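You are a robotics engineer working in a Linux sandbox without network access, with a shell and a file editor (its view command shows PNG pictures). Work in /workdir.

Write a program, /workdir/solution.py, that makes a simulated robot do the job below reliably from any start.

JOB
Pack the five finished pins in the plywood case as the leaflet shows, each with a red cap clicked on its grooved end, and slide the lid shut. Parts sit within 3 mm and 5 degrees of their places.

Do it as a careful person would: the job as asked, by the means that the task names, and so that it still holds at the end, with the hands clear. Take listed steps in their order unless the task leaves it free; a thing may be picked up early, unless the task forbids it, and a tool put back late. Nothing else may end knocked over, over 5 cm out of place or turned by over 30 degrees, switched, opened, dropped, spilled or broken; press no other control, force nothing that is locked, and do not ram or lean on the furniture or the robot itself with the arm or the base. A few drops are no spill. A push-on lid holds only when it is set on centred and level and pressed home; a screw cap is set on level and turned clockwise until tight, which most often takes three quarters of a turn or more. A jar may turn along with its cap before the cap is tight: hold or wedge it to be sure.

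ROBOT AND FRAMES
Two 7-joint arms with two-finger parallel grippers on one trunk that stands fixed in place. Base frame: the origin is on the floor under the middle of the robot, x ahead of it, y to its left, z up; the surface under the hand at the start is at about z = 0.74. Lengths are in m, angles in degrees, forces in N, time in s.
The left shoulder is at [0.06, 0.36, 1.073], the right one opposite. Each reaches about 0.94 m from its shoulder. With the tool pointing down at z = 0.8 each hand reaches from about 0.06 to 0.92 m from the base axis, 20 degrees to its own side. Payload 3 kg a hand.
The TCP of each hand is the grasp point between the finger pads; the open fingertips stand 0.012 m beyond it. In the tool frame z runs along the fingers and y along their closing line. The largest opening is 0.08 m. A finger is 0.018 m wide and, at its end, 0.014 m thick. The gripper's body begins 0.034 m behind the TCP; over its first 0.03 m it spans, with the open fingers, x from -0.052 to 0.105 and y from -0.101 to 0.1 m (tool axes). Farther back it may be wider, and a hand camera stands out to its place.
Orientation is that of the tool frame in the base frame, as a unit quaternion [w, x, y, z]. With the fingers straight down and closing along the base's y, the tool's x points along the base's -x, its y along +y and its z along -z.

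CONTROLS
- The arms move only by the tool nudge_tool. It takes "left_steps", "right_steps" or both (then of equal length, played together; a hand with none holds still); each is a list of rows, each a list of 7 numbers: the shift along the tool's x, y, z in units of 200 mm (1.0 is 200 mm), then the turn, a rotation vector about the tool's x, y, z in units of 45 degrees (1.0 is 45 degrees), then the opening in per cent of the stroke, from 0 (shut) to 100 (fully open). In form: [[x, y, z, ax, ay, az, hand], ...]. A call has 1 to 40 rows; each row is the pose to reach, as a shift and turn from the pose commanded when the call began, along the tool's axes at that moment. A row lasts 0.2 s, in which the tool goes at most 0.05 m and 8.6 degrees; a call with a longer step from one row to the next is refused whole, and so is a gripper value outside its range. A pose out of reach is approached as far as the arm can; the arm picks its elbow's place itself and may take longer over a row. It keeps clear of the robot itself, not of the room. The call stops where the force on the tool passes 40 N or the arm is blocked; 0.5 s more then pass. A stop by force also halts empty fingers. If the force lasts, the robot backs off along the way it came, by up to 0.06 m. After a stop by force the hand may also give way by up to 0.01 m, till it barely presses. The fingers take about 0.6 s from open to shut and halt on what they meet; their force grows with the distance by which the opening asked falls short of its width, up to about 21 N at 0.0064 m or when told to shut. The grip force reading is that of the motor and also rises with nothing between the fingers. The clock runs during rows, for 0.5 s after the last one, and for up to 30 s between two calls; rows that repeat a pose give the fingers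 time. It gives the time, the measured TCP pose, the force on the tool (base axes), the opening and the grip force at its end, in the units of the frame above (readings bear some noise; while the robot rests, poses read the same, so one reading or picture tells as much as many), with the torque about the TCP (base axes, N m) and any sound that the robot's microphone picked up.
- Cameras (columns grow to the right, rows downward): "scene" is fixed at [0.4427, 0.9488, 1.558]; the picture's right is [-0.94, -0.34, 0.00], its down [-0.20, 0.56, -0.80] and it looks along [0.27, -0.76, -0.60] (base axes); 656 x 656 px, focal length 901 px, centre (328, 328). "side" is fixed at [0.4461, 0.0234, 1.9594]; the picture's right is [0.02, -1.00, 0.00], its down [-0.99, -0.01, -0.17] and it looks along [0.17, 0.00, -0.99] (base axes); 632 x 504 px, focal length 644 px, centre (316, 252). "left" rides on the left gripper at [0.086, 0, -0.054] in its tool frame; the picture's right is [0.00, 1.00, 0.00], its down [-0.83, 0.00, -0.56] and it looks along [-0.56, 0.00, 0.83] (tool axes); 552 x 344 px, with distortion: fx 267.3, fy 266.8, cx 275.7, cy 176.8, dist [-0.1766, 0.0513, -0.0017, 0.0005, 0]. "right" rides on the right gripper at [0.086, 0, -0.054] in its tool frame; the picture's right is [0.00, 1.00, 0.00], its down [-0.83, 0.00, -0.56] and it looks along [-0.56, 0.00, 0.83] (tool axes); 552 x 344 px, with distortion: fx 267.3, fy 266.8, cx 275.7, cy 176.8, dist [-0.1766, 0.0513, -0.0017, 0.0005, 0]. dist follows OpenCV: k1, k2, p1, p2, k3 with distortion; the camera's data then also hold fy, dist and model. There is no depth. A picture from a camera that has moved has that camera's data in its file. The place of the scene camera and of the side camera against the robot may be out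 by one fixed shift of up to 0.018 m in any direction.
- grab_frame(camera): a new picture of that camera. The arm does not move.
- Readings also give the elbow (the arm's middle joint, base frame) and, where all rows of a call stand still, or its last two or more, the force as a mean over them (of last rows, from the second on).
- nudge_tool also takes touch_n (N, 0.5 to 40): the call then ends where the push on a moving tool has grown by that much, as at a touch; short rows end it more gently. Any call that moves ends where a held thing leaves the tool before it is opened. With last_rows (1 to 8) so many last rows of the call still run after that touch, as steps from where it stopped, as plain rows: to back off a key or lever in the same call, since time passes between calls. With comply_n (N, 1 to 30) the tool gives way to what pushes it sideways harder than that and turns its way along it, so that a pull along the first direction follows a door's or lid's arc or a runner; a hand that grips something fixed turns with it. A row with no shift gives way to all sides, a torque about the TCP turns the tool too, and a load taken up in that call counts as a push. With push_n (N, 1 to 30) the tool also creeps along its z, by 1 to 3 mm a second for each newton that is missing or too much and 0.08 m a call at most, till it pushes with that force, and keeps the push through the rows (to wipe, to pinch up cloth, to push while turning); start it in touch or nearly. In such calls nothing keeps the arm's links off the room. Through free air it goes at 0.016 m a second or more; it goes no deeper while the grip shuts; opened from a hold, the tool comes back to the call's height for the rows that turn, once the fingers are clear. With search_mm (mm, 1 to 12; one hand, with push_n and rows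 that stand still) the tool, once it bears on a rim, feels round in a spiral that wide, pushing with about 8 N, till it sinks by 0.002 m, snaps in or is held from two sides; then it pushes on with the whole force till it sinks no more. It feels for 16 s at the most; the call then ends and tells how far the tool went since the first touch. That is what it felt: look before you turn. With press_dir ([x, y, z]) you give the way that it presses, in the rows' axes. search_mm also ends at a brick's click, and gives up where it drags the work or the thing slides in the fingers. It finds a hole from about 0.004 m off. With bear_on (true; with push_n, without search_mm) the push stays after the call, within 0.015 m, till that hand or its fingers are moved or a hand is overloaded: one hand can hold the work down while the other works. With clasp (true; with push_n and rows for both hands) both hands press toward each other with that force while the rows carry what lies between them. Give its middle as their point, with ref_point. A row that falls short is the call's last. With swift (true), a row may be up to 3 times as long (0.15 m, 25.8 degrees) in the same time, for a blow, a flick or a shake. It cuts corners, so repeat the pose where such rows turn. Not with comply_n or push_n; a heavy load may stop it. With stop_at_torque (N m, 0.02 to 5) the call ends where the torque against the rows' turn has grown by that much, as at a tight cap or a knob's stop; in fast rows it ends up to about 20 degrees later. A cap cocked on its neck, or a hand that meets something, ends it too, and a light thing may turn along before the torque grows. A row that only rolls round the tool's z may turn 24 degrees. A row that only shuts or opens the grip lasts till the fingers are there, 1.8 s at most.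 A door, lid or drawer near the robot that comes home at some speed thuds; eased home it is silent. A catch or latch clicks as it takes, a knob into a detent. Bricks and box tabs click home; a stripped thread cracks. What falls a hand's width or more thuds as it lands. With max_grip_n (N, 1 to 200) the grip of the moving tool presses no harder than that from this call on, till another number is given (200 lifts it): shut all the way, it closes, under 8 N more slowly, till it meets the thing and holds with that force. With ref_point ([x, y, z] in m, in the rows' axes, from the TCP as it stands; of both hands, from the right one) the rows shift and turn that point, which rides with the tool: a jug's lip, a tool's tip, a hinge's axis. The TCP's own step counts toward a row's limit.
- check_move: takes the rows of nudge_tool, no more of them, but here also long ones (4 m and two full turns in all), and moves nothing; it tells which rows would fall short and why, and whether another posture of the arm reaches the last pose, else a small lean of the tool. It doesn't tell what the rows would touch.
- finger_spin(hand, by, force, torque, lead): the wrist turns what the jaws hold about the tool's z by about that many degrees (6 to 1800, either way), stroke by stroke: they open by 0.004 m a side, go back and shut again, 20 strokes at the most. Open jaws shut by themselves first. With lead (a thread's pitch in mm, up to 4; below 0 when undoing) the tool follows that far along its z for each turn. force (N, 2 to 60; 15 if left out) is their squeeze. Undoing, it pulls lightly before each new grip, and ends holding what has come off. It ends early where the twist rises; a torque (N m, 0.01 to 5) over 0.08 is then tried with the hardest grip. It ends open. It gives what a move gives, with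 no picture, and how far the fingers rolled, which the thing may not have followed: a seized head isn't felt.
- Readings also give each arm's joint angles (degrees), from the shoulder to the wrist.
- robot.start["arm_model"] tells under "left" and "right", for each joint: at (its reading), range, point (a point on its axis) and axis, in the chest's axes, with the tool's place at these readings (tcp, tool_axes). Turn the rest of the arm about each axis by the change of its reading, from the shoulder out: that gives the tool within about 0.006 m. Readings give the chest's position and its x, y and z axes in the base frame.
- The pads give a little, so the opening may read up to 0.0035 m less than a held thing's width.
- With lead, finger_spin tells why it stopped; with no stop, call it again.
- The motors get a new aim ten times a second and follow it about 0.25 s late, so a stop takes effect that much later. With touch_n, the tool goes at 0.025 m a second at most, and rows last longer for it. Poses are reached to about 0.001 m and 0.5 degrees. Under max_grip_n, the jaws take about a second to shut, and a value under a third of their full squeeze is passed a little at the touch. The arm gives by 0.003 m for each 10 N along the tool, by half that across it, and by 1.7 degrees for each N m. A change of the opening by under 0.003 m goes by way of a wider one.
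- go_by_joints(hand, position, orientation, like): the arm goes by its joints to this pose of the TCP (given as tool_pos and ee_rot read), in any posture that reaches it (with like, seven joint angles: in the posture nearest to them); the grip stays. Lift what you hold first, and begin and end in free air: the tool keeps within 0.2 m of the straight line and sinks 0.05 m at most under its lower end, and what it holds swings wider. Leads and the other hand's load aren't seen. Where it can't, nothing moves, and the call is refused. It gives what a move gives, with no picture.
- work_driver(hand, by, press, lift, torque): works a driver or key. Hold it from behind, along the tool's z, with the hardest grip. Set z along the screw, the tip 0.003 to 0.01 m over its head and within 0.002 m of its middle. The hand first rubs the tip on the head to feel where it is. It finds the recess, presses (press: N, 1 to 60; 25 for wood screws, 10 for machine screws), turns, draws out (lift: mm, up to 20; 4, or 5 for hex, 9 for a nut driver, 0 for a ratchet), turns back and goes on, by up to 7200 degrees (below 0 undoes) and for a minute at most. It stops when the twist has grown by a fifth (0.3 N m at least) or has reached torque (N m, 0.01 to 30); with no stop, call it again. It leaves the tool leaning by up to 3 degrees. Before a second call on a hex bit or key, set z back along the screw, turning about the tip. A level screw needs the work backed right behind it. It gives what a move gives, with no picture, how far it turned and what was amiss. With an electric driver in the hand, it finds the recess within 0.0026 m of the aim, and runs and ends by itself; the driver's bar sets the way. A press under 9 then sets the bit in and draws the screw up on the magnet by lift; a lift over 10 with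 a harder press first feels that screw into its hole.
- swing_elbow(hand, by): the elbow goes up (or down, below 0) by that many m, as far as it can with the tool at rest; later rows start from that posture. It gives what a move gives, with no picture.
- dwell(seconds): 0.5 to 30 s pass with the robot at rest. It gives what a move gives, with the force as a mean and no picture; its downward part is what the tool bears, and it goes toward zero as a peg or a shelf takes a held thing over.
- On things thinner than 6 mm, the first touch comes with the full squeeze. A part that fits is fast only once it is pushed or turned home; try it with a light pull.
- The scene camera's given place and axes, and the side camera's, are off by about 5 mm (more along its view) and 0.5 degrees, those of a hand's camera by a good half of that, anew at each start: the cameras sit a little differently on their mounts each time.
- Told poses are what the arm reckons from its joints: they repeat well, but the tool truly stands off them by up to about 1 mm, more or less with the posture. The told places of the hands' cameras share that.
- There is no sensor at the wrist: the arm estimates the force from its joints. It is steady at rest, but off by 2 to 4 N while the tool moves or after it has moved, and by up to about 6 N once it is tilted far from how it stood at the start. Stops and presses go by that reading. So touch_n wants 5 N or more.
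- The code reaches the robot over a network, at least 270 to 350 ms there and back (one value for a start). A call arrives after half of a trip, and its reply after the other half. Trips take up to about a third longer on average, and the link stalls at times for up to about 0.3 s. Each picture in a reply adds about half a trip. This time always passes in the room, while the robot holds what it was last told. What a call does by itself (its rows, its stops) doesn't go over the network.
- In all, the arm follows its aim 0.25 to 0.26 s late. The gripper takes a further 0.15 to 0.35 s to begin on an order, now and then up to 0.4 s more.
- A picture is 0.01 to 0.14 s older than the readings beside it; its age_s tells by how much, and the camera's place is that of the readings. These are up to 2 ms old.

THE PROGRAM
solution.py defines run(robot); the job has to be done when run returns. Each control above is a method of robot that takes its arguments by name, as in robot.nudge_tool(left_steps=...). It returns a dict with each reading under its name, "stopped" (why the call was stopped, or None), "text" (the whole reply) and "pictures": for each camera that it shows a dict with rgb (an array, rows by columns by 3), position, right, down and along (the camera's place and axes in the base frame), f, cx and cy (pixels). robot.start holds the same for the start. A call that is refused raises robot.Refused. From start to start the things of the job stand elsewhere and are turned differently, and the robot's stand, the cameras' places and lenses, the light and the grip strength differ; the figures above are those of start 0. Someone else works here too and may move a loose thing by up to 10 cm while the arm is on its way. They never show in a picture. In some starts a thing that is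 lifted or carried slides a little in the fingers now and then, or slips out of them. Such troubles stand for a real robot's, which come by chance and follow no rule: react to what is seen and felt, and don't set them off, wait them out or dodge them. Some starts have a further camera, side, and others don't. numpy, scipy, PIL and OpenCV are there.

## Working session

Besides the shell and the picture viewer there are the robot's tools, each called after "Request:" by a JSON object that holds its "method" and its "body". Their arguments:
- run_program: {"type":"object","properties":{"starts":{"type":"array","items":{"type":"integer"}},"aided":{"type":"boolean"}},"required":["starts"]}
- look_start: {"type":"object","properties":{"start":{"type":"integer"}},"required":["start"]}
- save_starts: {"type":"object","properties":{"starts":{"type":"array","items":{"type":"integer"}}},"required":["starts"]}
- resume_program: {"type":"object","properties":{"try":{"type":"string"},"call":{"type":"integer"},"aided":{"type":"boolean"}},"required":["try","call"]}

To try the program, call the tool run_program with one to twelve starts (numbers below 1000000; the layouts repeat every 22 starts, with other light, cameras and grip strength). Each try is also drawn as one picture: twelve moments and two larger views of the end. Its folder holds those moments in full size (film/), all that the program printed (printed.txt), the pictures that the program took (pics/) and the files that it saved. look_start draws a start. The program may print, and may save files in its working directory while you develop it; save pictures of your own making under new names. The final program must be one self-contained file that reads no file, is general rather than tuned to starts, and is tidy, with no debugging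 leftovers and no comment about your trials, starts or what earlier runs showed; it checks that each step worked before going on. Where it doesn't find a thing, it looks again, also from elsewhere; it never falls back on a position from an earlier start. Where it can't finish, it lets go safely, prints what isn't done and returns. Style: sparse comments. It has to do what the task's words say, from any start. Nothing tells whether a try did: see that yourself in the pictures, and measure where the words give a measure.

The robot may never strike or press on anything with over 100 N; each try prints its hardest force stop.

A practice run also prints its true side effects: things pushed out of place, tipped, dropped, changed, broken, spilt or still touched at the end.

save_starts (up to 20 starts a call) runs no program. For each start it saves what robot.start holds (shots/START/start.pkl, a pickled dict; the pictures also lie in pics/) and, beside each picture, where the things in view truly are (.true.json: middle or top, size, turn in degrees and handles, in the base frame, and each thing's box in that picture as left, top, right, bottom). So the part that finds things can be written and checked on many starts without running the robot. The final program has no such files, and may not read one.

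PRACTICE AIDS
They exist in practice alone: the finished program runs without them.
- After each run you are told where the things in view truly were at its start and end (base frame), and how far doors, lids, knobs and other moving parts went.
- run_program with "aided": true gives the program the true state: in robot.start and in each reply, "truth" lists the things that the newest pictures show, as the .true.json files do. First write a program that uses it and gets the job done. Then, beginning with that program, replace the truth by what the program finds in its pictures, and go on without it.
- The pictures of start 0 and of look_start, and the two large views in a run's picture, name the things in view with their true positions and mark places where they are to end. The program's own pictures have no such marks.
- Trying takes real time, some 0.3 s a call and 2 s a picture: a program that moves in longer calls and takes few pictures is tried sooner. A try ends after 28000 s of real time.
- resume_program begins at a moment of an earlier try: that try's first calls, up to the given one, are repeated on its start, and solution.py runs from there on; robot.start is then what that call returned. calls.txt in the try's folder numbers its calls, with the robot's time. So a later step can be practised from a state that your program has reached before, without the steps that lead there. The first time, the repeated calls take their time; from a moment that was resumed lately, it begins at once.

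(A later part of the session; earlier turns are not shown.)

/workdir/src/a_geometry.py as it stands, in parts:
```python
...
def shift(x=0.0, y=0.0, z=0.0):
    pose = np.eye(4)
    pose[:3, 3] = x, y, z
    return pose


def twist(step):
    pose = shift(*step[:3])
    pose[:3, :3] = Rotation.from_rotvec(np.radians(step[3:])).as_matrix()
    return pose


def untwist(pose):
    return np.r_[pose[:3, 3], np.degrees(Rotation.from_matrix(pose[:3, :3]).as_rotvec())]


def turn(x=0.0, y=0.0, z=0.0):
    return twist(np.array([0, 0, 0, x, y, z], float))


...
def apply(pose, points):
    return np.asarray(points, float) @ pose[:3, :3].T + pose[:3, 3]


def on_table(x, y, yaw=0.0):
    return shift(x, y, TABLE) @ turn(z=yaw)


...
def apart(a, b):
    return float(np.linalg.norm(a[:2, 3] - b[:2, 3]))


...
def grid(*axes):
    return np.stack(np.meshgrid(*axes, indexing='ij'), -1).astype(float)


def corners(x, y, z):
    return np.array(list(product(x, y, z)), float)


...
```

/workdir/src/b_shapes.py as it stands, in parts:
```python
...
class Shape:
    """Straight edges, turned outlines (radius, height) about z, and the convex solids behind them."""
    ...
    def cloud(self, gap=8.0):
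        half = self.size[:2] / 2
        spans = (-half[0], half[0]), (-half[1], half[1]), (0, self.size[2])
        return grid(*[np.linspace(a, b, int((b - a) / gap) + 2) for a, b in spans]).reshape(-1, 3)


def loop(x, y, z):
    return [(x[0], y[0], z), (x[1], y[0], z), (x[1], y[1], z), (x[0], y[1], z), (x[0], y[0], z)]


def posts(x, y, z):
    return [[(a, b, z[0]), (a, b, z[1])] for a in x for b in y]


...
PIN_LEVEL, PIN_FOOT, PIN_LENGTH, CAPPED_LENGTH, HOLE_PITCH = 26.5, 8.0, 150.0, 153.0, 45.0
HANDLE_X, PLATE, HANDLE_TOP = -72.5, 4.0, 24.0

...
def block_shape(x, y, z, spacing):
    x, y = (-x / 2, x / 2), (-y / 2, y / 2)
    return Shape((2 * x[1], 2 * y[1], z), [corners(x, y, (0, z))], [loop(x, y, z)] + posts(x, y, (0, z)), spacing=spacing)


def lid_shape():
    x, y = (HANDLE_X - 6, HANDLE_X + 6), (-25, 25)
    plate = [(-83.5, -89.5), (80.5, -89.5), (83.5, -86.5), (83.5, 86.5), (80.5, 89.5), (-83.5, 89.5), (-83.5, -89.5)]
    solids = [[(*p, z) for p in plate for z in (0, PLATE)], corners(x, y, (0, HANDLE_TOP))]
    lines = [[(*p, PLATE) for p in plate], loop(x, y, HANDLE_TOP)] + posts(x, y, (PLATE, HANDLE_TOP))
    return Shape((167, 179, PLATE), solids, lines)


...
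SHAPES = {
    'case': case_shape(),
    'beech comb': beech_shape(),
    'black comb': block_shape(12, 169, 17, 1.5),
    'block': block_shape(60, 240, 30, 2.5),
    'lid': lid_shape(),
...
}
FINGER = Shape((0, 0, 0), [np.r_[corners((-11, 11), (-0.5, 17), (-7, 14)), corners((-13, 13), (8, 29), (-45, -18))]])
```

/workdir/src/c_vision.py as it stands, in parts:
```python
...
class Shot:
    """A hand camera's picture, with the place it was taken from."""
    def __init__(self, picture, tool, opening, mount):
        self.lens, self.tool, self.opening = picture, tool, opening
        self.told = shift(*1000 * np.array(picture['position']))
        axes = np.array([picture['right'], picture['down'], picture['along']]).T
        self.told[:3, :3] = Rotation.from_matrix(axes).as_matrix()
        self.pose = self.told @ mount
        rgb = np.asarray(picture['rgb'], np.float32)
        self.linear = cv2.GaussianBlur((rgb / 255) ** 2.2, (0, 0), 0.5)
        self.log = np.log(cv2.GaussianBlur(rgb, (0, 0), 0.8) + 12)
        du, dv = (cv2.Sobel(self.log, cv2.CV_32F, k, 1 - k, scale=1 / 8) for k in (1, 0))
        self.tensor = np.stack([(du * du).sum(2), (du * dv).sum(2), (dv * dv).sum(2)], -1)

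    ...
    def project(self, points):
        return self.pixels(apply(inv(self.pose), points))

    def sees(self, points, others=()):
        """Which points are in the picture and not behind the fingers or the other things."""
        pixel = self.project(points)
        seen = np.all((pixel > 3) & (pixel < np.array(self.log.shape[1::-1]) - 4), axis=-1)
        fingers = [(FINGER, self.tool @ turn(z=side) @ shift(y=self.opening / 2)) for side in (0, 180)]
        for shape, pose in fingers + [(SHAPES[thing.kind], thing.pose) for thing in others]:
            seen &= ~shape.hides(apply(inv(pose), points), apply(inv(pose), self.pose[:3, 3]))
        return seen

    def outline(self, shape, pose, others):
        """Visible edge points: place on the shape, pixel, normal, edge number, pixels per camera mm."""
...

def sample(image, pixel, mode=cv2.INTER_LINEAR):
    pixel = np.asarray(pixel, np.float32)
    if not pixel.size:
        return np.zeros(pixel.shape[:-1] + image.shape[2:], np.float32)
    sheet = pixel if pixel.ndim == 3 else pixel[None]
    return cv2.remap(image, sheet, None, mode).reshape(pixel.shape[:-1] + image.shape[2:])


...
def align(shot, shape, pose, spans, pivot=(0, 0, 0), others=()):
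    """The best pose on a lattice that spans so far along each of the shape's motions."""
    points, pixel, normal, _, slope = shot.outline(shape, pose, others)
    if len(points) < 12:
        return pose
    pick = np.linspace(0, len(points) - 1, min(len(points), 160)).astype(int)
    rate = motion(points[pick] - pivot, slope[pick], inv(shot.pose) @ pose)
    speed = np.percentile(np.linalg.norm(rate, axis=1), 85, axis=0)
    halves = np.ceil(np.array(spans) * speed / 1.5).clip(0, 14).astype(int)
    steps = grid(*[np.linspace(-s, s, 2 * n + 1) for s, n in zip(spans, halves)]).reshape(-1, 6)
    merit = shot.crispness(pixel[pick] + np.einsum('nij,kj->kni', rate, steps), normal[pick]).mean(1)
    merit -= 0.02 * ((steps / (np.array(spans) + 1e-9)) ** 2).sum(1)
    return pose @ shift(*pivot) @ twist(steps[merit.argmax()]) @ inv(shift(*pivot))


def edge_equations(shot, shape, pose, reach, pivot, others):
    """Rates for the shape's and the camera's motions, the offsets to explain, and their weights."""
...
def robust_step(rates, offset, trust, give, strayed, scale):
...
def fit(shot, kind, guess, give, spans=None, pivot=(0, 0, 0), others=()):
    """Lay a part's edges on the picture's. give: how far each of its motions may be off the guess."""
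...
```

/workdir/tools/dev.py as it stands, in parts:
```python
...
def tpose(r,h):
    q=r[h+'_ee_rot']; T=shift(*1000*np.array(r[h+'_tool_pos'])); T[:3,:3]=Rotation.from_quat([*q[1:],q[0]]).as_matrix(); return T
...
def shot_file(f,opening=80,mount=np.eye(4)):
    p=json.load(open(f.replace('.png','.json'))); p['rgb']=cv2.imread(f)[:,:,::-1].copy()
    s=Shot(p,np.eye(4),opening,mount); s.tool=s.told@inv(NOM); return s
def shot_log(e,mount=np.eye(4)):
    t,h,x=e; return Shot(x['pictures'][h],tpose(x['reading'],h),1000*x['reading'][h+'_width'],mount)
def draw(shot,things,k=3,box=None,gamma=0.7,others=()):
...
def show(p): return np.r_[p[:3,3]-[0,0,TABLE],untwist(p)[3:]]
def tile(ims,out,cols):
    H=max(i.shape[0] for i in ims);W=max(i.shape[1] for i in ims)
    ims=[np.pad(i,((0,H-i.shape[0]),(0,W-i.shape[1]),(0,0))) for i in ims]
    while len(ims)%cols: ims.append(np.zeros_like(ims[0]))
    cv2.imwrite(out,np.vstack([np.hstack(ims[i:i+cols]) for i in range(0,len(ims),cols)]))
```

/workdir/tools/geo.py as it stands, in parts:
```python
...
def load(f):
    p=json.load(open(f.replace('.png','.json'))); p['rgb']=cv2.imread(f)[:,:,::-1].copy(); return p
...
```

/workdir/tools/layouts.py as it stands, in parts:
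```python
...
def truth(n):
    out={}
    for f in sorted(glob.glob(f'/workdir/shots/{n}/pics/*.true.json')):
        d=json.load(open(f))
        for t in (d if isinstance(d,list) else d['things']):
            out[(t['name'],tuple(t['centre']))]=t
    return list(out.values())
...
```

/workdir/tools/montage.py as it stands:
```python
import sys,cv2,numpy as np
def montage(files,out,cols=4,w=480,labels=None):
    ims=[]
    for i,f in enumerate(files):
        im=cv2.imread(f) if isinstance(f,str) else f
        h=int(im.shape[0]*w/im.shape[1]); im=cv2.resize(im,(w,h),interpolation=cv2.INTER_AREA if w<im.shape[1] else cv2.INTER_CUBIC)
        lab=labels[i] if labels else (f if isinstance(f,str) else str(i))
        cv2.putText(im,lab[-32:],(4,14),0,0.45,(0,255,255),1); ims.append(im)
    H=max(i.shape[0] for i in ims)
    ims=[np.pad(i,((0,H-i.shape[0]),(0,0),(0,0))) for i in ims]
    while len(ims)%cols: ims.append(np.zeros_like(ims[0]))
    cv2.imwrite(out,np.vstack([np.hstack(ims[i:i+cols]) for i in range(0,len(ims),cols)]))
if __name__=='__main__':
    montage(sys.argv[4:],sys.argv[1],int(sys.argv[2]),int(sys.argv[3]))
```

View /workdir/view/a.png

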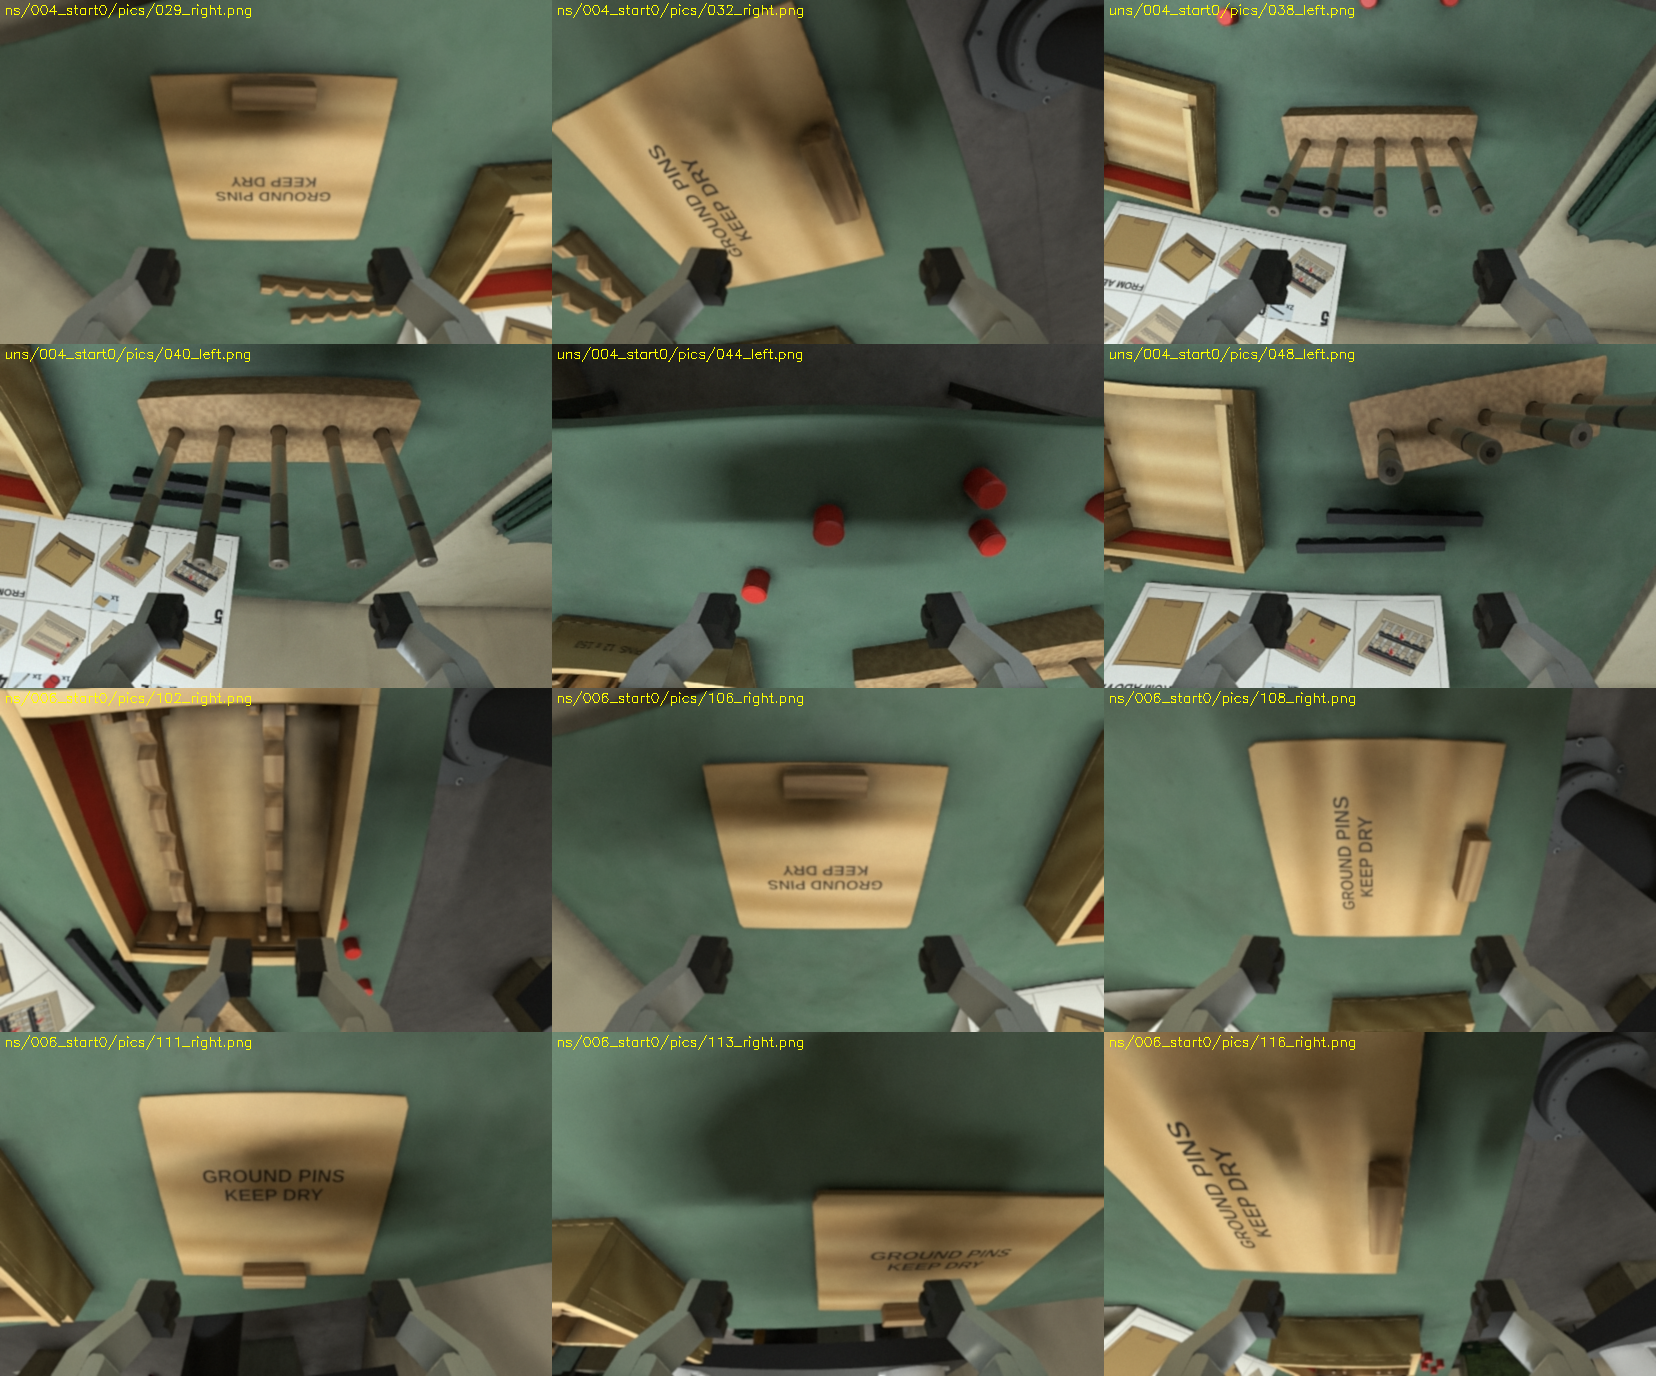

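```bash
cd /workdir && python3 - <<'EOF'
s=open('src/c_vision.py').read()
s=s.replace("""    halves = np.ceil(np.array(spans) * speed / 1.5).clip(0, 14).astype(int)
    steps = grid(*[np.linspace(-s, s, 2 * n + 1) for s, n in zip(spans, halves)]).reshape(-1, 6)
""","""    halves = np.array(spans) * speed / 1.5
    while np.prod(2 * np.ceil(halves) + 1) > 12000:
        halves *= 0.9
    steps = grid(*[np.linspace(-s, s, 2 * int(n) + 1) for s, n in zip(spans, np.ceil(halves))]).reshape(-1, 6)
""")
open('src/c_vision.py','w').write(s)
EOF
./py /tmp/t2.py | tail -2
```

```text
held pin [-0.04 -0.28  0.11 -0.28  0.65  0.  ] 0.8373704987974506
held pin [-0.67 -0.4   0.75 -0.2   0.42  0.  ] 0.8110970730283998
```

View /workdir/view/a.png

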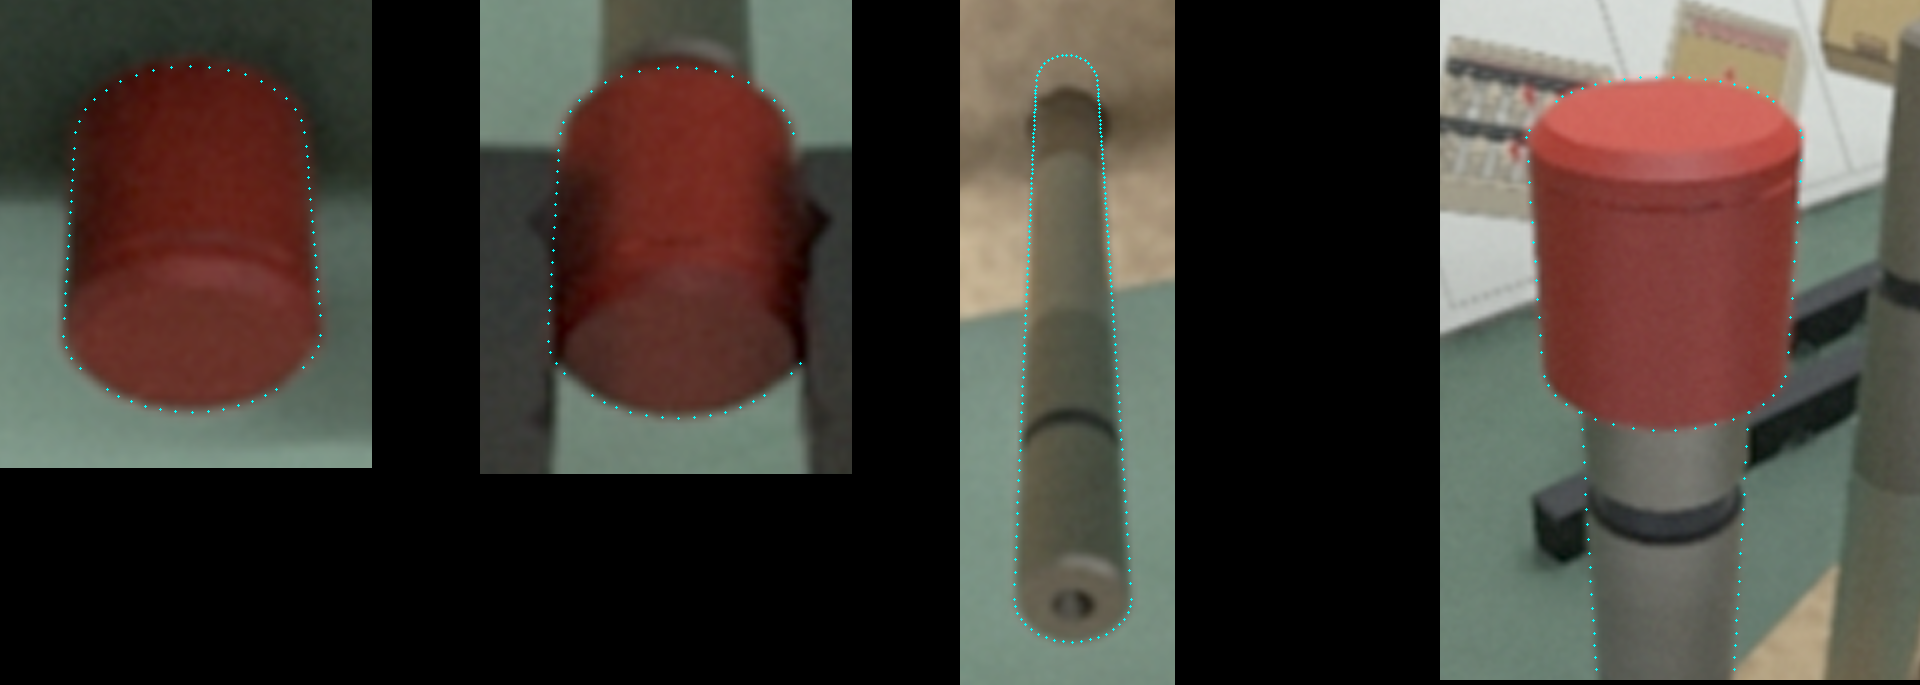

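```bash
cd /workdir && cat > /tmp/t3.py <<'EOF'
from dev import *
mr,ml=pickle.load(open('/workdir/view/mounts0.pkl','rb'))
L=pickle.load(open('/workdir/runs/007_start0/log.pkl','rb'));M=pickle.load(open('/workdir/runs/009_start0/log.pkl','rb'))
def measure(shots,build,par,guess,give=(20,20,0,0,0,10),others=()):
    par=dict(par); keys=list(par); poses=[]
    SHAPES['t']=build(**par); poses=[fit(s,'t',guess,give,(8,8,0,0,0,3),others=others).pose for s in shots]
    for reach in (5,4,3,3,2,2,2):
        sh=build(**par); A=[];O=[];W=[]
        for k,s in enumerate(shots):
            pts,px,n,e,sl=s.outline(sh,poses[k],others); r,o,w=edge_equations(s,sh,poses[k],reach,(0,0,0),others)
            allp=np.concatenate([x[0] for x in sh.edges]); idx=[np.abs(allp-p).sum(1).argmin() for p in pts]
            cols=[]
            for key in keys:
                q=dict(par); q[key]+=1e-4; p2=np.concatenate([x[0] for x in build(**q).edges])
                cols.append(((s.project(apply(poses[k],p2[idx]))-px)*n).sum(1)/1e-4)
            A.append(np.c_[np.array(cols).T,np.kron(np.eye(len(shots))[k],r[:,:6])]);O.append(o);W.append(w)
        st=robust_step(np.concatenate(A),np.concatenate(O),np.concatenate(W),np.r_[[3]*len(keys),np.tile(give,len(shots))],0,reach/2)
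        for i,key in enumerate(keys): par[key]+=st[i]
        poses=[p@twist(d) for p,d in zip(poses,st[len(keys):].reshape(-1,6))]
    SHAPES['t']=build(**par); print({k:round(float(v),2) for k,v in par.items()}); print(np.array([show(p) for p in poses])[:,[0,1,2,5]])
    return [Thing('t',p,0) for p in poses]
def lid(X,Y,P,hx,hw,hl,ht,cx,cy):
    x, y = (hx - hw, hx + hw), (-hl, hl)
    plate = [(-X, -Y), (X-cx, -Y), (X, -Y+cy), (X, Y-cy), (X-cx, Y), (-X, Y), (-X, -Y)]
    solids = [[(*p, z) for p in plate for z in (0, P)], corners(x, y, (0, ht))]
    return Shape((167, 179, 4), solids, [[(*p, P) for p in plate], loop(x, y, ht)] + posts(x, y, (P, ht)),spacing=1.3)
S=[shot_file(f'/workdir/runs/006_start0/pics/{i}_right.png',80,mr) for i in (106,108,111,113,116)]+[shot_file(f'/workdir/runs/004_start0/pics/{i}_right.png',80,mr) for i in ('029','032')]
T=measure(S,lid,dict(X=83.5,Y=89.5,P=4.05,hx=-72.5,hw=6.03,hl=25.03,ht=24,cx=3.03,cy=3.03),on_table(666,-317,-10))
ims=[draw(S[1],T[1:2],3,'auto'),draw(S[4],T[4:5],3,[230,60,400,260])]
S=[shot_log(L[i],ml) for i in (4,5,6,7,12)]+[shot_log(M[i],ml) for i in (0,8)]
pins=[Thing('pin',on_table(740.7,282.7,12)@shift(0,45*k,8),0) for k in range(-2,3)]
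T=measure(S,lambda x,y,z:block_shape(x,y,z,2.5),dict(x=66.1,y=230.3,z=30.1),on_table(740.7,282.7,12),others=pins)
ims.append(draw(S[0],T[:1],3,'auto'))
s=shot_log(M[4],ml); ims.append(cv2.resize((255*(s.lens['rgb'][:150,:200,::-1]/255.)**0.5).astype(np.uint8),None,fx=4,fy=4,interpolation=cv2.INTER_CUBIC))
tile(ims,'/workdir/view/a.png',2)
EOF
./py /tmp/t3.py
```

```text
{'X': 82.57, 'Y': 88.59, 'P': 5.37, 'hx': -70.79, 'hw': 7.79, 'hl': 27.38, 'ht': 23.97, 'cx': 5.8, 'cy': 2.92}
[[ 665.37 -317.14    0.    -10.35]
 [ 666.14 -317.71   -0.    -10.27]
 [ 666.79 -316.76   -0.    -10.29]
 [ 668.16 -316.6     0.    -10.47]
 [ 665.88 -318.09   -0.    -10.41]
 [ 665.28 -317.22   -0.    -10.35]
 [ 665.58 -317.4    -0.    -10.36]]
{'x': 69.45, 'y': 229.18, 'z': 32.47}
[[740.48 282.27   0.    12.16]
 [740.69 282.14   0.    12.17]
 [740.46 282.61   0.    12.15]
 [740.28 282.66  -0.    12.16]
 [740.37 282.7   -0.    12.16]
 [740.15 283.05   0.    12.26]
 [739.73 282.81   0.    12.25]]
```

View /workdir/view/a.png

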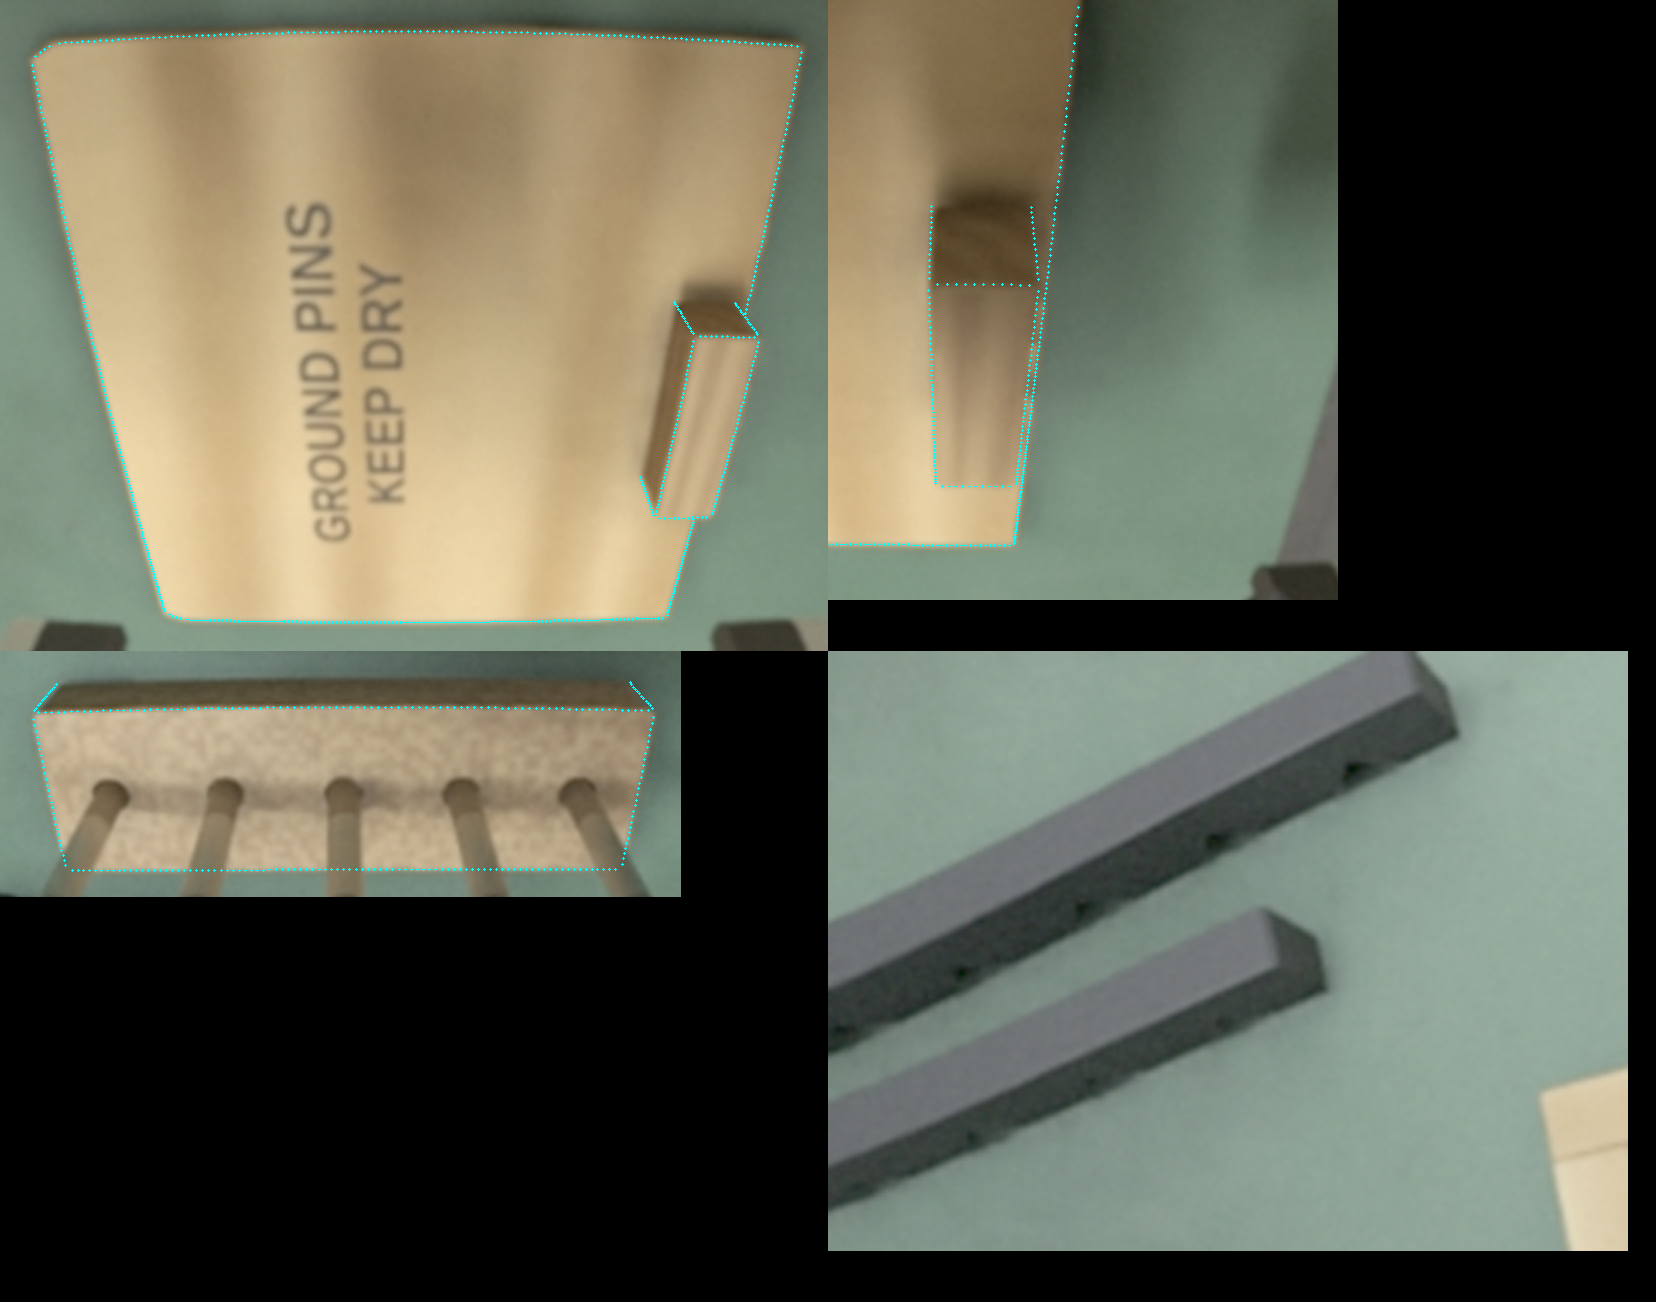

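```bash
cd /workdir && python3 - <<'EOF'
s=open('/tmp/t3.py').read()
s=s.replace("A.append(np.c_[np.array(cols).T,np.kron(np.eye(len(shots))[k],r[:,:6])]);O.append(o);W.append(w)","A.append(np.c_[np.array(cols).T,np.kron(np.eye(len(shots))[k],r[:,:6]),r[:,:6]]);O.append(o+r[:,:6]@untwist(inv(com)@poses[k]));W.append(w)")
s=s.replace("    for reach in (5,4,3,3,2,2,2):","    com=poses[0]\n    for reach in (5,4,3,3,2,2,2):")
s=s.replace("np.tile(give,len(shots))],0,reach/2)","np.tile([.2,.2,.2,.03,.03,.03],len(shots)),give],0,reach)")
s=s.replace("poses=[p@twist(d) for p,d in zip(poses,st[len(keys):].reshape(-1,6))]","com=com@twist(st[-6:]); poses=[com@twist(d) for d in st[len(keys):-6].reshape(-1,6)]")
s=s[:s.index("s=shot_log(M[4]")]
s+="""
S=[shot_log(M[i],ml) for i in (3,4,5,7,11)]+[shot_log(L[1],ml),shot_log(L[5],ml)]
T=measure(S,lambda x,y,z:block_shape(x,y,z,1.5),dict(x=12.1,y=169.3,z=17.1),on_table(881,178,1),others=pins)
"""
open('/tmp/t3.py','w').write(s)
EOF
./py /tmp/t3.py
cat > /tmp/t4.py <<'EOF'
from dev import *
from layouts import truth
st={}
for n in range(40):
    s0=pickle.load(open(f'/workdir/shots/{n}/start.pkl','rb')); ts=truth(n)
    for h in ('left','right'):
        s=Shot(s0['pictures'][h],tpose(s0,h),80,np.eye(4))
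        def feat(P):
            P=np.array(P,float).reshape(-1,3); P=P[s.sees(P)]
            v=sample(s.log,s.project(P)); return np.c_[v[:,0]-v[:,1],v[:,2]-v[:,1],v[:,1]] if len(P) else np.zeros((0,3))
        t=feat(grid(np.arange(540,980,10),np.arange(-450,450,10),[TABLE]))
        if len(t)<500: continue
        t=t[t[:,0]<np.percentile(t[:,0],70)]; ref=np.median(t,0); st.setdefault('ref',[]).append(ref[None]); st.setdefault('table',[]).append(t-ref)
        for o in ts:
            T=on_table(1000*o['centre'][0],1000*o['centre'][1],o['yaw']+90); k=o['name']
            P={'plywood case':grid([-60,0,50],[-50,0,50],[6]),'sliding plywood lid':grid([-60,-30,0,60],[-70,-40,40,70],[4]),'beech comb':grid([0],[-48,-16,16,48],[12]),'black comb':grid([0],[-48,-16,16,48],[9]),'red end cap':grid([0],[0],[9]),'finished steel pin':grid([0],[0],[80,110,140])}[k]
            f=feat(apply(T,P.reshape(-1,3)))
            if len(f): st.setdefault(k,[]).append(np.median(f-ref,0)[None])
for k,v in st.items():
    v=np.concatenate(v); print(k[:14].ljust(14),len(v),*[np.percentile(v[:,i],[2,15,50,85,98]) for i in range(3)])
EOF
./py /tmp/t4.py
```

```text
{'X': 83.12, 'Y': 89.14, 'P': 4.36, 'hx': -71.25, 'hw': 7.84, 'hl': 27.56, 'ht': 23.15, 'cx': 5.83, 'cy': 3.12}
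[[ 666.12 -317.23   -0.04  -10.34]
 [ 666.26 -317.01   -0.11  -10.33]
 [ 666.11 -316.71   -0.09  -10.33]
 [ 666.44 -316.9     0.11  -10.34]
 [ 666.47 -317.08    0.2   -10.34]
 [ 666.07 -317.28   -0.12  -10.34]
 [ 666.29 -317.02    0.05  -10.34]]
{'x': 69.71, 'y': 229.84, 'z': 31.76}
[[740.76 282.39   0.03  12.21]
 [740.79 282.43   0.03  12.21]
 [740.74 282.41   0.02  12.21]
 [740.63 282.4   -0.03  12.21]
 [740.71 282.42  -0.    12.21]
 [740.69 282.38   0.03  12.21]
 [740.44 282.34  -0.08  12.21]]
{'x': 12.0, 'y': 168.92, 'z': 16.79}
[[882.7  178.58  -0.02   1.2 ]
 [882.64 178.6   -0.09   1.19]
 [882.67 178.59  -0.07   1.2 ]
 [882.6  178.59  -0.11   1.19]
 [882.75 178.57   0.     1.2 ]
 [882.88 178.63   0.11   1.2 ]
 [882.97 178.55   0.17   1.2 ]]
ref            80 [-0.21 -0.18 -0.15 -0.1  -0.05] [-0.29 -0.26 -0.22 -0.17 -0.14] [4.52 4.6  4.73 4.85 4.93]
table          173762 [-0.03 -0.02  0.    0.1   0.3 ] [-0.14 -0.02  0.    0.02  0.12] [-0.76 -0.18  0.    0.08  0.43]
plywood case   80 [0.32 0.34 0.35 0.36 0.37] [-0.24 -0.22 -0.2  -0.18 -0.16] [-0.33  0.23  0.35  0.44  0.49]
red end cap    309 [0.84 0.95 1.1  1.2  1.3 ] [-0.09 -0.01  0.06  0.11  0.12] [-1.33 -0.9  -0.43 -0.15  0.  ]
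beech comb     154 [0.33 0.35 0.36 0.38 0.4 ] [-0.27 -0.22 -0.17 -0.12 -0.11] [-0.71 -0.42 -0.03  0.23  0.36]
black comb     157 [0.08 0.12 0.15 0.18 0.2 ] [-0.02  0.06  0.13  0.16  0.17] [-1.43 -1.22 -0.88 -0.58 -0.46]
finished steel 297 [0.09 0.17 0.21 0.25 0.28] [-0.1  -0.07 -0.05 -0.02  0.01] [-0.59 -0.54 -0.45 -0.27 -0.16]
sliding plywoo 63 [0.33 0.34 0.35 0.37 0.38] [-0.24 -0.22 -0.19 -0.17 -0.15] [0.24 0.29 0.37 0.4  0.44]
```

```bash
cd /workdir && python3 - <<'EOF'
s=open('src/b_shapes.py').read()
s=s.replace("HANDLE_X, PLATE, HANDLE_TOP = -72.5, 4.0, 24.0","HANDLE_X, PLATE, HANDLE_TOP = -71.5, 4.0, 24.0")
s=s.replace("x, y = (HANDLE_X - 6, HANDLE_X + 6), (-25, 25)","x, y = (HANDLE_X - 8, HANDLE_X + 8), (-27.5, 27.5)")
s=s.replace("(80.5, -89.5), (83.5, -86.5), (83.5, 86.5), (80.5, 89.5)","(77.5, -89.5), (83.5, -86.5), (83.5, 86.5), (77.5, 89.5)")
s=s.replace("block_shape(60, 240, 30, 2.5)","block_shape(70, 230, 32, 2.5)")
s=s.replace("FINGER = Shape((0, 0, 0), [np.r_[corners((-11, 11), (-0.5, 17), (-7, 14)), corners((-13, 13), (8, 29), (-45, -18))]])",
"FINGER_CORNERS = np.r_[corners((-11, 11), (-0.5, 17), (-7, 14)), corners((-13, 13), (8, 29), (-45, -18))]\nFINGER = Shape((0, 0, 0), [FINGER_CORNERS])")
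open('src/b_shapes.py','w').write(s)
s=open('src/c_vision.py').read()
s=s.replace("""        fingers = [(FINGER, self.tool @ turn(z=side) @ shift(y=self.opening / 2)) for side in (0, 180)]
        for shape, pose in fingers + [(SHAPES[thing.kind], thing.pose) for thing in others]:""",
"""        for shape, pose in [(FINGER, f) for f in self.fingers] + [(SHAPES[t.kind], t.pose) for t in others]:""")
s=s.replace("""        self.lens, self.tool, self.opening = picture, tool, opening
""","""        self.lens, self.tool = picture, tool
        self.fingers = [tool @ turn(z=side) @ shift(y=opening / 2) for side in (0, 180)]
""")
s=s.replace("""def sample(image, pixel, mode=cv2.INTER_LINEAR):""","""def sample(image, pixel, mode=cv2.INTER_LINEAR, outside=0.0):""")
s=s.replace("cv2.remap(image, sheet, None, mode)","cv2.remap(image, sheet, None, mode, borderValue=outside)")
open('src/c_vision.py','w').write(s)
EOF
cat > src/d_search.py <<'EOF'
def table_colour(shot):
    points = grid(np.arange(550, 980, 10), np.arange(-450, 450, 10), [TABLE]).reshape(-1, 3)
    colours = sample(shot.log, shot.project(points[shot.sees(points)]))
    redness = colours[:, 0] - colours[:, 1]
    return np.median(colours[redness <= np.percentile(redness, 60)], axis=0)


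def ramp(values, low, high):
    return ((values - low) / (high - low)).clip(0, 1)


def tinted(shot, table, tint):
    """From 0 to 1: how far each pixel has that tint against the table's colour; 0.5 behind the fingers."""
    r, g, b = np.moveaxis(shot.log - table, -1, 0)
    red = ramp(r - g, 0.55, 0.75)
    image = {'red': red, 'wood': ramp(r - b, 0.25, 0.42) * (1 - red),
             'black': ramp(b - g + (r - g) / 2, 0.04, 0.12) * ramp(-g, 0.3, 0.5) * (1 - red)}[tint]
    image = np.ascontiguousarray(image, np.float32)
    for finger in shot.fingers:
        cv2.fillConvexPoly(image, cv2.convexHull(shot.project(apply(finger, FINGER_CORNERS)).astype(np.int32)), 0.5)
    return image


def rectangles(shot, image, size, middle, radius, yaws):
    """Poses at which a box of that size on the table would show as a patch of the image, best first."""
    n = int((radius + np.hypot(size[0], size[1]) / 2 + 12) / 2)
    axis = 2.0 * np.arange(-n, n + 1)
    levels = [sample(image, shot.project(grid(middle[0] + axis, middle[1] + axis, [TABLE + z])[:, :, 0]), outside=0.5)
              for z in (0, size[2])]
    found = []
    for yaw in yaws:
        c, s = np.cos(np.radians(yaw)), np.sin(np.radians(yaw))
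        warp = np.array([[c, s, n * (1 - c - s)], [-s, c, n * (1 - c + s)]])
        turned = [cv2.warpAffine(level, warp, level.shape, flags=cv2.WARP_INVERSE_MAP | 1) for level in levels]
        sides = []
        for k in (0, 1):
            window = (3, 2 * int(0.22 * size[1 - k]) + 1)[::2 * k - 1]
            strip = np.minimum(*[cv2.blur(level, window) for level in turned])
            inner, outer = round(size[k] / 4 - 2), round(size[k] / 4 + 2.5)
            sides += [np.roll(strip, way * inner, k) - np.roll(strip, way * outer, k) for way in (-1, 1)]
        merit = 0.7 * np.mean(sides, 0) + 0.3 * np.min(sides, 0)
        for i, j in np.argwhere((merit > 0.27) & (merit >= cv2.dilate(merit, np.ones((7, 7))))):
            x, y = c * axis[i] - s * axis[j], s * axis[i] + c * axis[j]
            if np.hypot(x, y) < radius:
                found.append((merit[i, j], middle[0] + x, middle[1] + y, yaw))
    poses = []
    for _, x, y, yaw in sorted(found, reverse=True):
        if not any(covers(pose, size, (x, y, TABLE), 6) for pose in poses):
            poses.append(on_table(x, y, yaw))
    return poses


def covers(pose, size, point, margin):
    return bool(np.all(np.abs(apply(inv(pose), point)[:2]) < np.array(size[:2]) / 2 + margin))


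Search = namedtuple('Search', 'tint size yaws least')
SEARCHES = {
    'case': Search('wood', (176, 190, 50), range(-56, 57, 4), 0.55),
    'lid': Search('wood', (167, 179, 4), range(-60, 61, 4), 0.6),
    'block': Search('wood', (70, 230, 32), range(-60, 61, 4), 0.6),
    'beech comb': Search('wood', (12, 169, 15), range(-90, 90, 3), 0.4),
    'black comb': Search('black', (12, 169, 17), range(-90, 90, 3), 0.45),
    'cap': Search('red', (15, 15, 18), (0,), 0.7),
}
ON_TABLE = (6, 6, 0, 0, 0, 4)


def find(shot, table, kind, middle, radius, others=()):
    """The things of a kind that stand on the table within the radius, best first."""
    search, found = SEARCHES[kind], []
    spans = (3, 3, 0, 0, 0, 0) if kind == 'cap' else (4, 5, 0, 0, 0, 2)
    give = ON_TABLE if kind != 'cap' else (6, 6, 0, 0, 0, 0)
    for guess in rectangles(shot, tinted(shot, table, search.tint), search.size, middle, radius, search.yaws)[:9]:
        place = guess[:3, 3]
        if not (500 < place[0] < 1000) or any(covers(t.pose, SHAPES[t.kind].size, place, 3) for t in [*others, *found]):
            continue
        thing = fit(shot, kind, guess, give, spans, others=others)
        if thing.score > search.least:
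            found.append(thing)
    return sorted(found, key=lambda thing: -thing.score)


EOF
cat > /tmp/t5.py <<'EOF'
from dev import *
from layouts import truth
NM={'plywood case':'case','sliding plywood lid':'lid','beech comb':'beech comb','black comb':'black comb','red end cap':'cap'}
for k in SEARCHES: SEARCHES[k]=SEARCHES[k]._replace(least=0.2)
res={k:dict(tp=[],fp=[],miss=[],t=0) for k in SEARCHES}
for n in range(int(sys.argv[1]),int(sys.argv[2])):
    s0=pickle.load(open(f'/workdir/shots/{n}/start.pkl','rb')); ts=truth(n)
    T=[(NM[o['name']],on_table(1000*o['centre'][0],1000*o['centre'][1],o['yaw']+90)) for o in ts if o['name'] in NM]
    P=[o for o in ts if 'pin' in o['name']]; T.append(('block',on_table(*1000*np.mean([o['centre'][:2] for o in P],0),P[0]['yaw']+90)))
    for h in ('right','left'):
        s=Shot(s0['pictures'][h],tpose(s0,h),80,np.eye(4)); tab=table_colour(s); oth=[]
        for k in SEARCHES:
            t=time.time(); F=find(s,tab,k,(750,0),480,oth); res[k]['t']+=time.time()-t
            for f in F:
                d=min(apart(f.pose,p) for kk,p in T if kk==k); res[k]['tp' if d<22 else 'fp'].append(f.score)
                if d<22 and k in('case','lid','block'): oth.append(f)
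            for kk,p in T:
                if kk==k and not any(apart(f.pose,p)<22 for f in F) and s.sees(apply(p,SHAPES[k].cloud(20))).mean()>0.9 and np.linalg.norm(p[:3,3]-s.pose[:3,3])<560: res[k]['miss'].append((n,h[0]))
for k,r in res.items(): print(k,'t %.1f'%r['t'],len(r['tp']),np.percentile(r['tp'] or [0],[0,10,50]),'fp',np.sort(r['fp'])[::-1][:6],'miss',r['miss'])
EOF
./py /tmp/t5.py 0 11 > /tmp/o1 & ./py /tmp/t5.py 11 22; wait; cat /tmp/o1
```

```text
case t 12.1 20 [0.86 0.87 0.9 ] fp [0.33 0.32 0.31 0.31 0.3  0.3 ] miss []
lid t 9.1 13 [0.85 0.87 0.89] fp [] miss []
block t 9.0 19 [0.72 0.77 0.81] fp [0.6  0.42] miss []
beech comb t 18.1 34 [0.5  0.61 0.73] fp [1.   0.88 0.88 0.86 0.77 0.77] miss []
black comb t 14.7 13 [0.61 0.67 0.73] fp [0.94 0.94 0.86 0.83 0.81 0.68] miss [(12, 'l'), (12, 'l'), (13, 'l'), (13, 'l'), (14, 'l'), (16, 'l'), (18, 'l'), (19, 'l')]
cap t 2.5 88 [0.35 0.92 0.97] fp [0.61 0.48] miss []
case t 11.3 20 [0.8  0.87 0.9 ] fp [0.32 0.31 0.29 0.29 0.28 0.27] miss []
lid t 9.1 11 [0.83 0.85 0.88] fp [0.73 0.49] miss []
block t 8.6 19 [0.74 0.76 0.83] fp [] miss []
beech comb t 18.0 35 [0.48 0.64 0.73] fp [1.   0.99 0.98 0.83 0.69 0.67] miss []
black comb t 14.1 14 [0.46 0.57 0.74] fp [0.88 0.74 0.73 0.68 0.62 0.55] miss [(2, 'l'), (3, 'r'), (7, 'l'), (10, 'l')]
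cap t 2.5 82 [0.63 0.91 0.98] fp [] miss []
```

```bash
cd /workdir
grep -h -o -E "(stopped|heard|short|note|The call|fell)[^\[]{0,160}" runs/00[5-9]*/printed.txt | sed 's/[0-9.]\+/N/g' | sort | uniq -c | sort -rn | head -12; grep -B1 -A1 joints runs/009_start0/calls.txt | cut -c1-200 | head -8; python3 -c "
import pickle
L=pickle.load(open('runs/009_start0/log.pkl','rb'));r=L[5][2]['reading'];print({k:v for k,v in r.items() if not k.startswith(('left','right','chest','text','truth'))}); print(r['text'][-420:])"
```

```text
      5 stopped in row N (left hand): the force on the tool changed by as much as was asked; the commanded pose now lies on the row's line, as far along as the tool got
      3 heard: snap
      1 heard: thud
109 150.1 s nudge_tool
110 153.8 s go_by_joints
111 155.2 s nudge_tool
--
146 202.6 s nudge_tool
147 205.9 s go_by_joints
148 207.4 s nudge_tool
--
{'stopped': "stopped in row 4 (left hand): the force on the tool changed by as much as was asked; the commanded pose now lies on the row's line, as far along as the tool got", 'time_s': 173.8, 'stopped in row 4 (left hand)': "the force on the tool changed by as much as was asked; the commanded pose now lies on the row's line, as far along as the tool got"}
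ht_joint angles: [40.2, -5.1, -32.8, 134.2, -3.7, 50.4, 9.9]
right_elbow: [0.12, -0.3679, 1.3941]
left joints allow a turn about the tool's z of: [270.0, -90.0]
chest position: [0.0, -0.0, 1.073]
chest axes: [[1.0, 0.0, 0.0], [0.0, 1.0, 0.0], [0.0, 0.0, 1.0]]
stopped in row 4 (left hand): the force on the tool changed by as much as was asked; the commanded pose now lies on the row's line, as far along as the tool got
```

```bash
cd /workdir && df -h . | tail -1 && cat > /tmp/t6.py <<'EOF'
from dev import *
ims=[]
for n in (1,2,6,10,14,18,20,9):
    ims.append(cv2.imread(f'/workdir/shots/{n}/pics/000_scene.png')[60:600,0:440])
montage(ims,'/workdir/view/a.png',4,400,[str(n) for n in (1,2,6,10,14,18,20,9)])
EOF
./py /tmp/t6.py
```

```text
/dev/vda        252G  1.7G   80G   3% /
```

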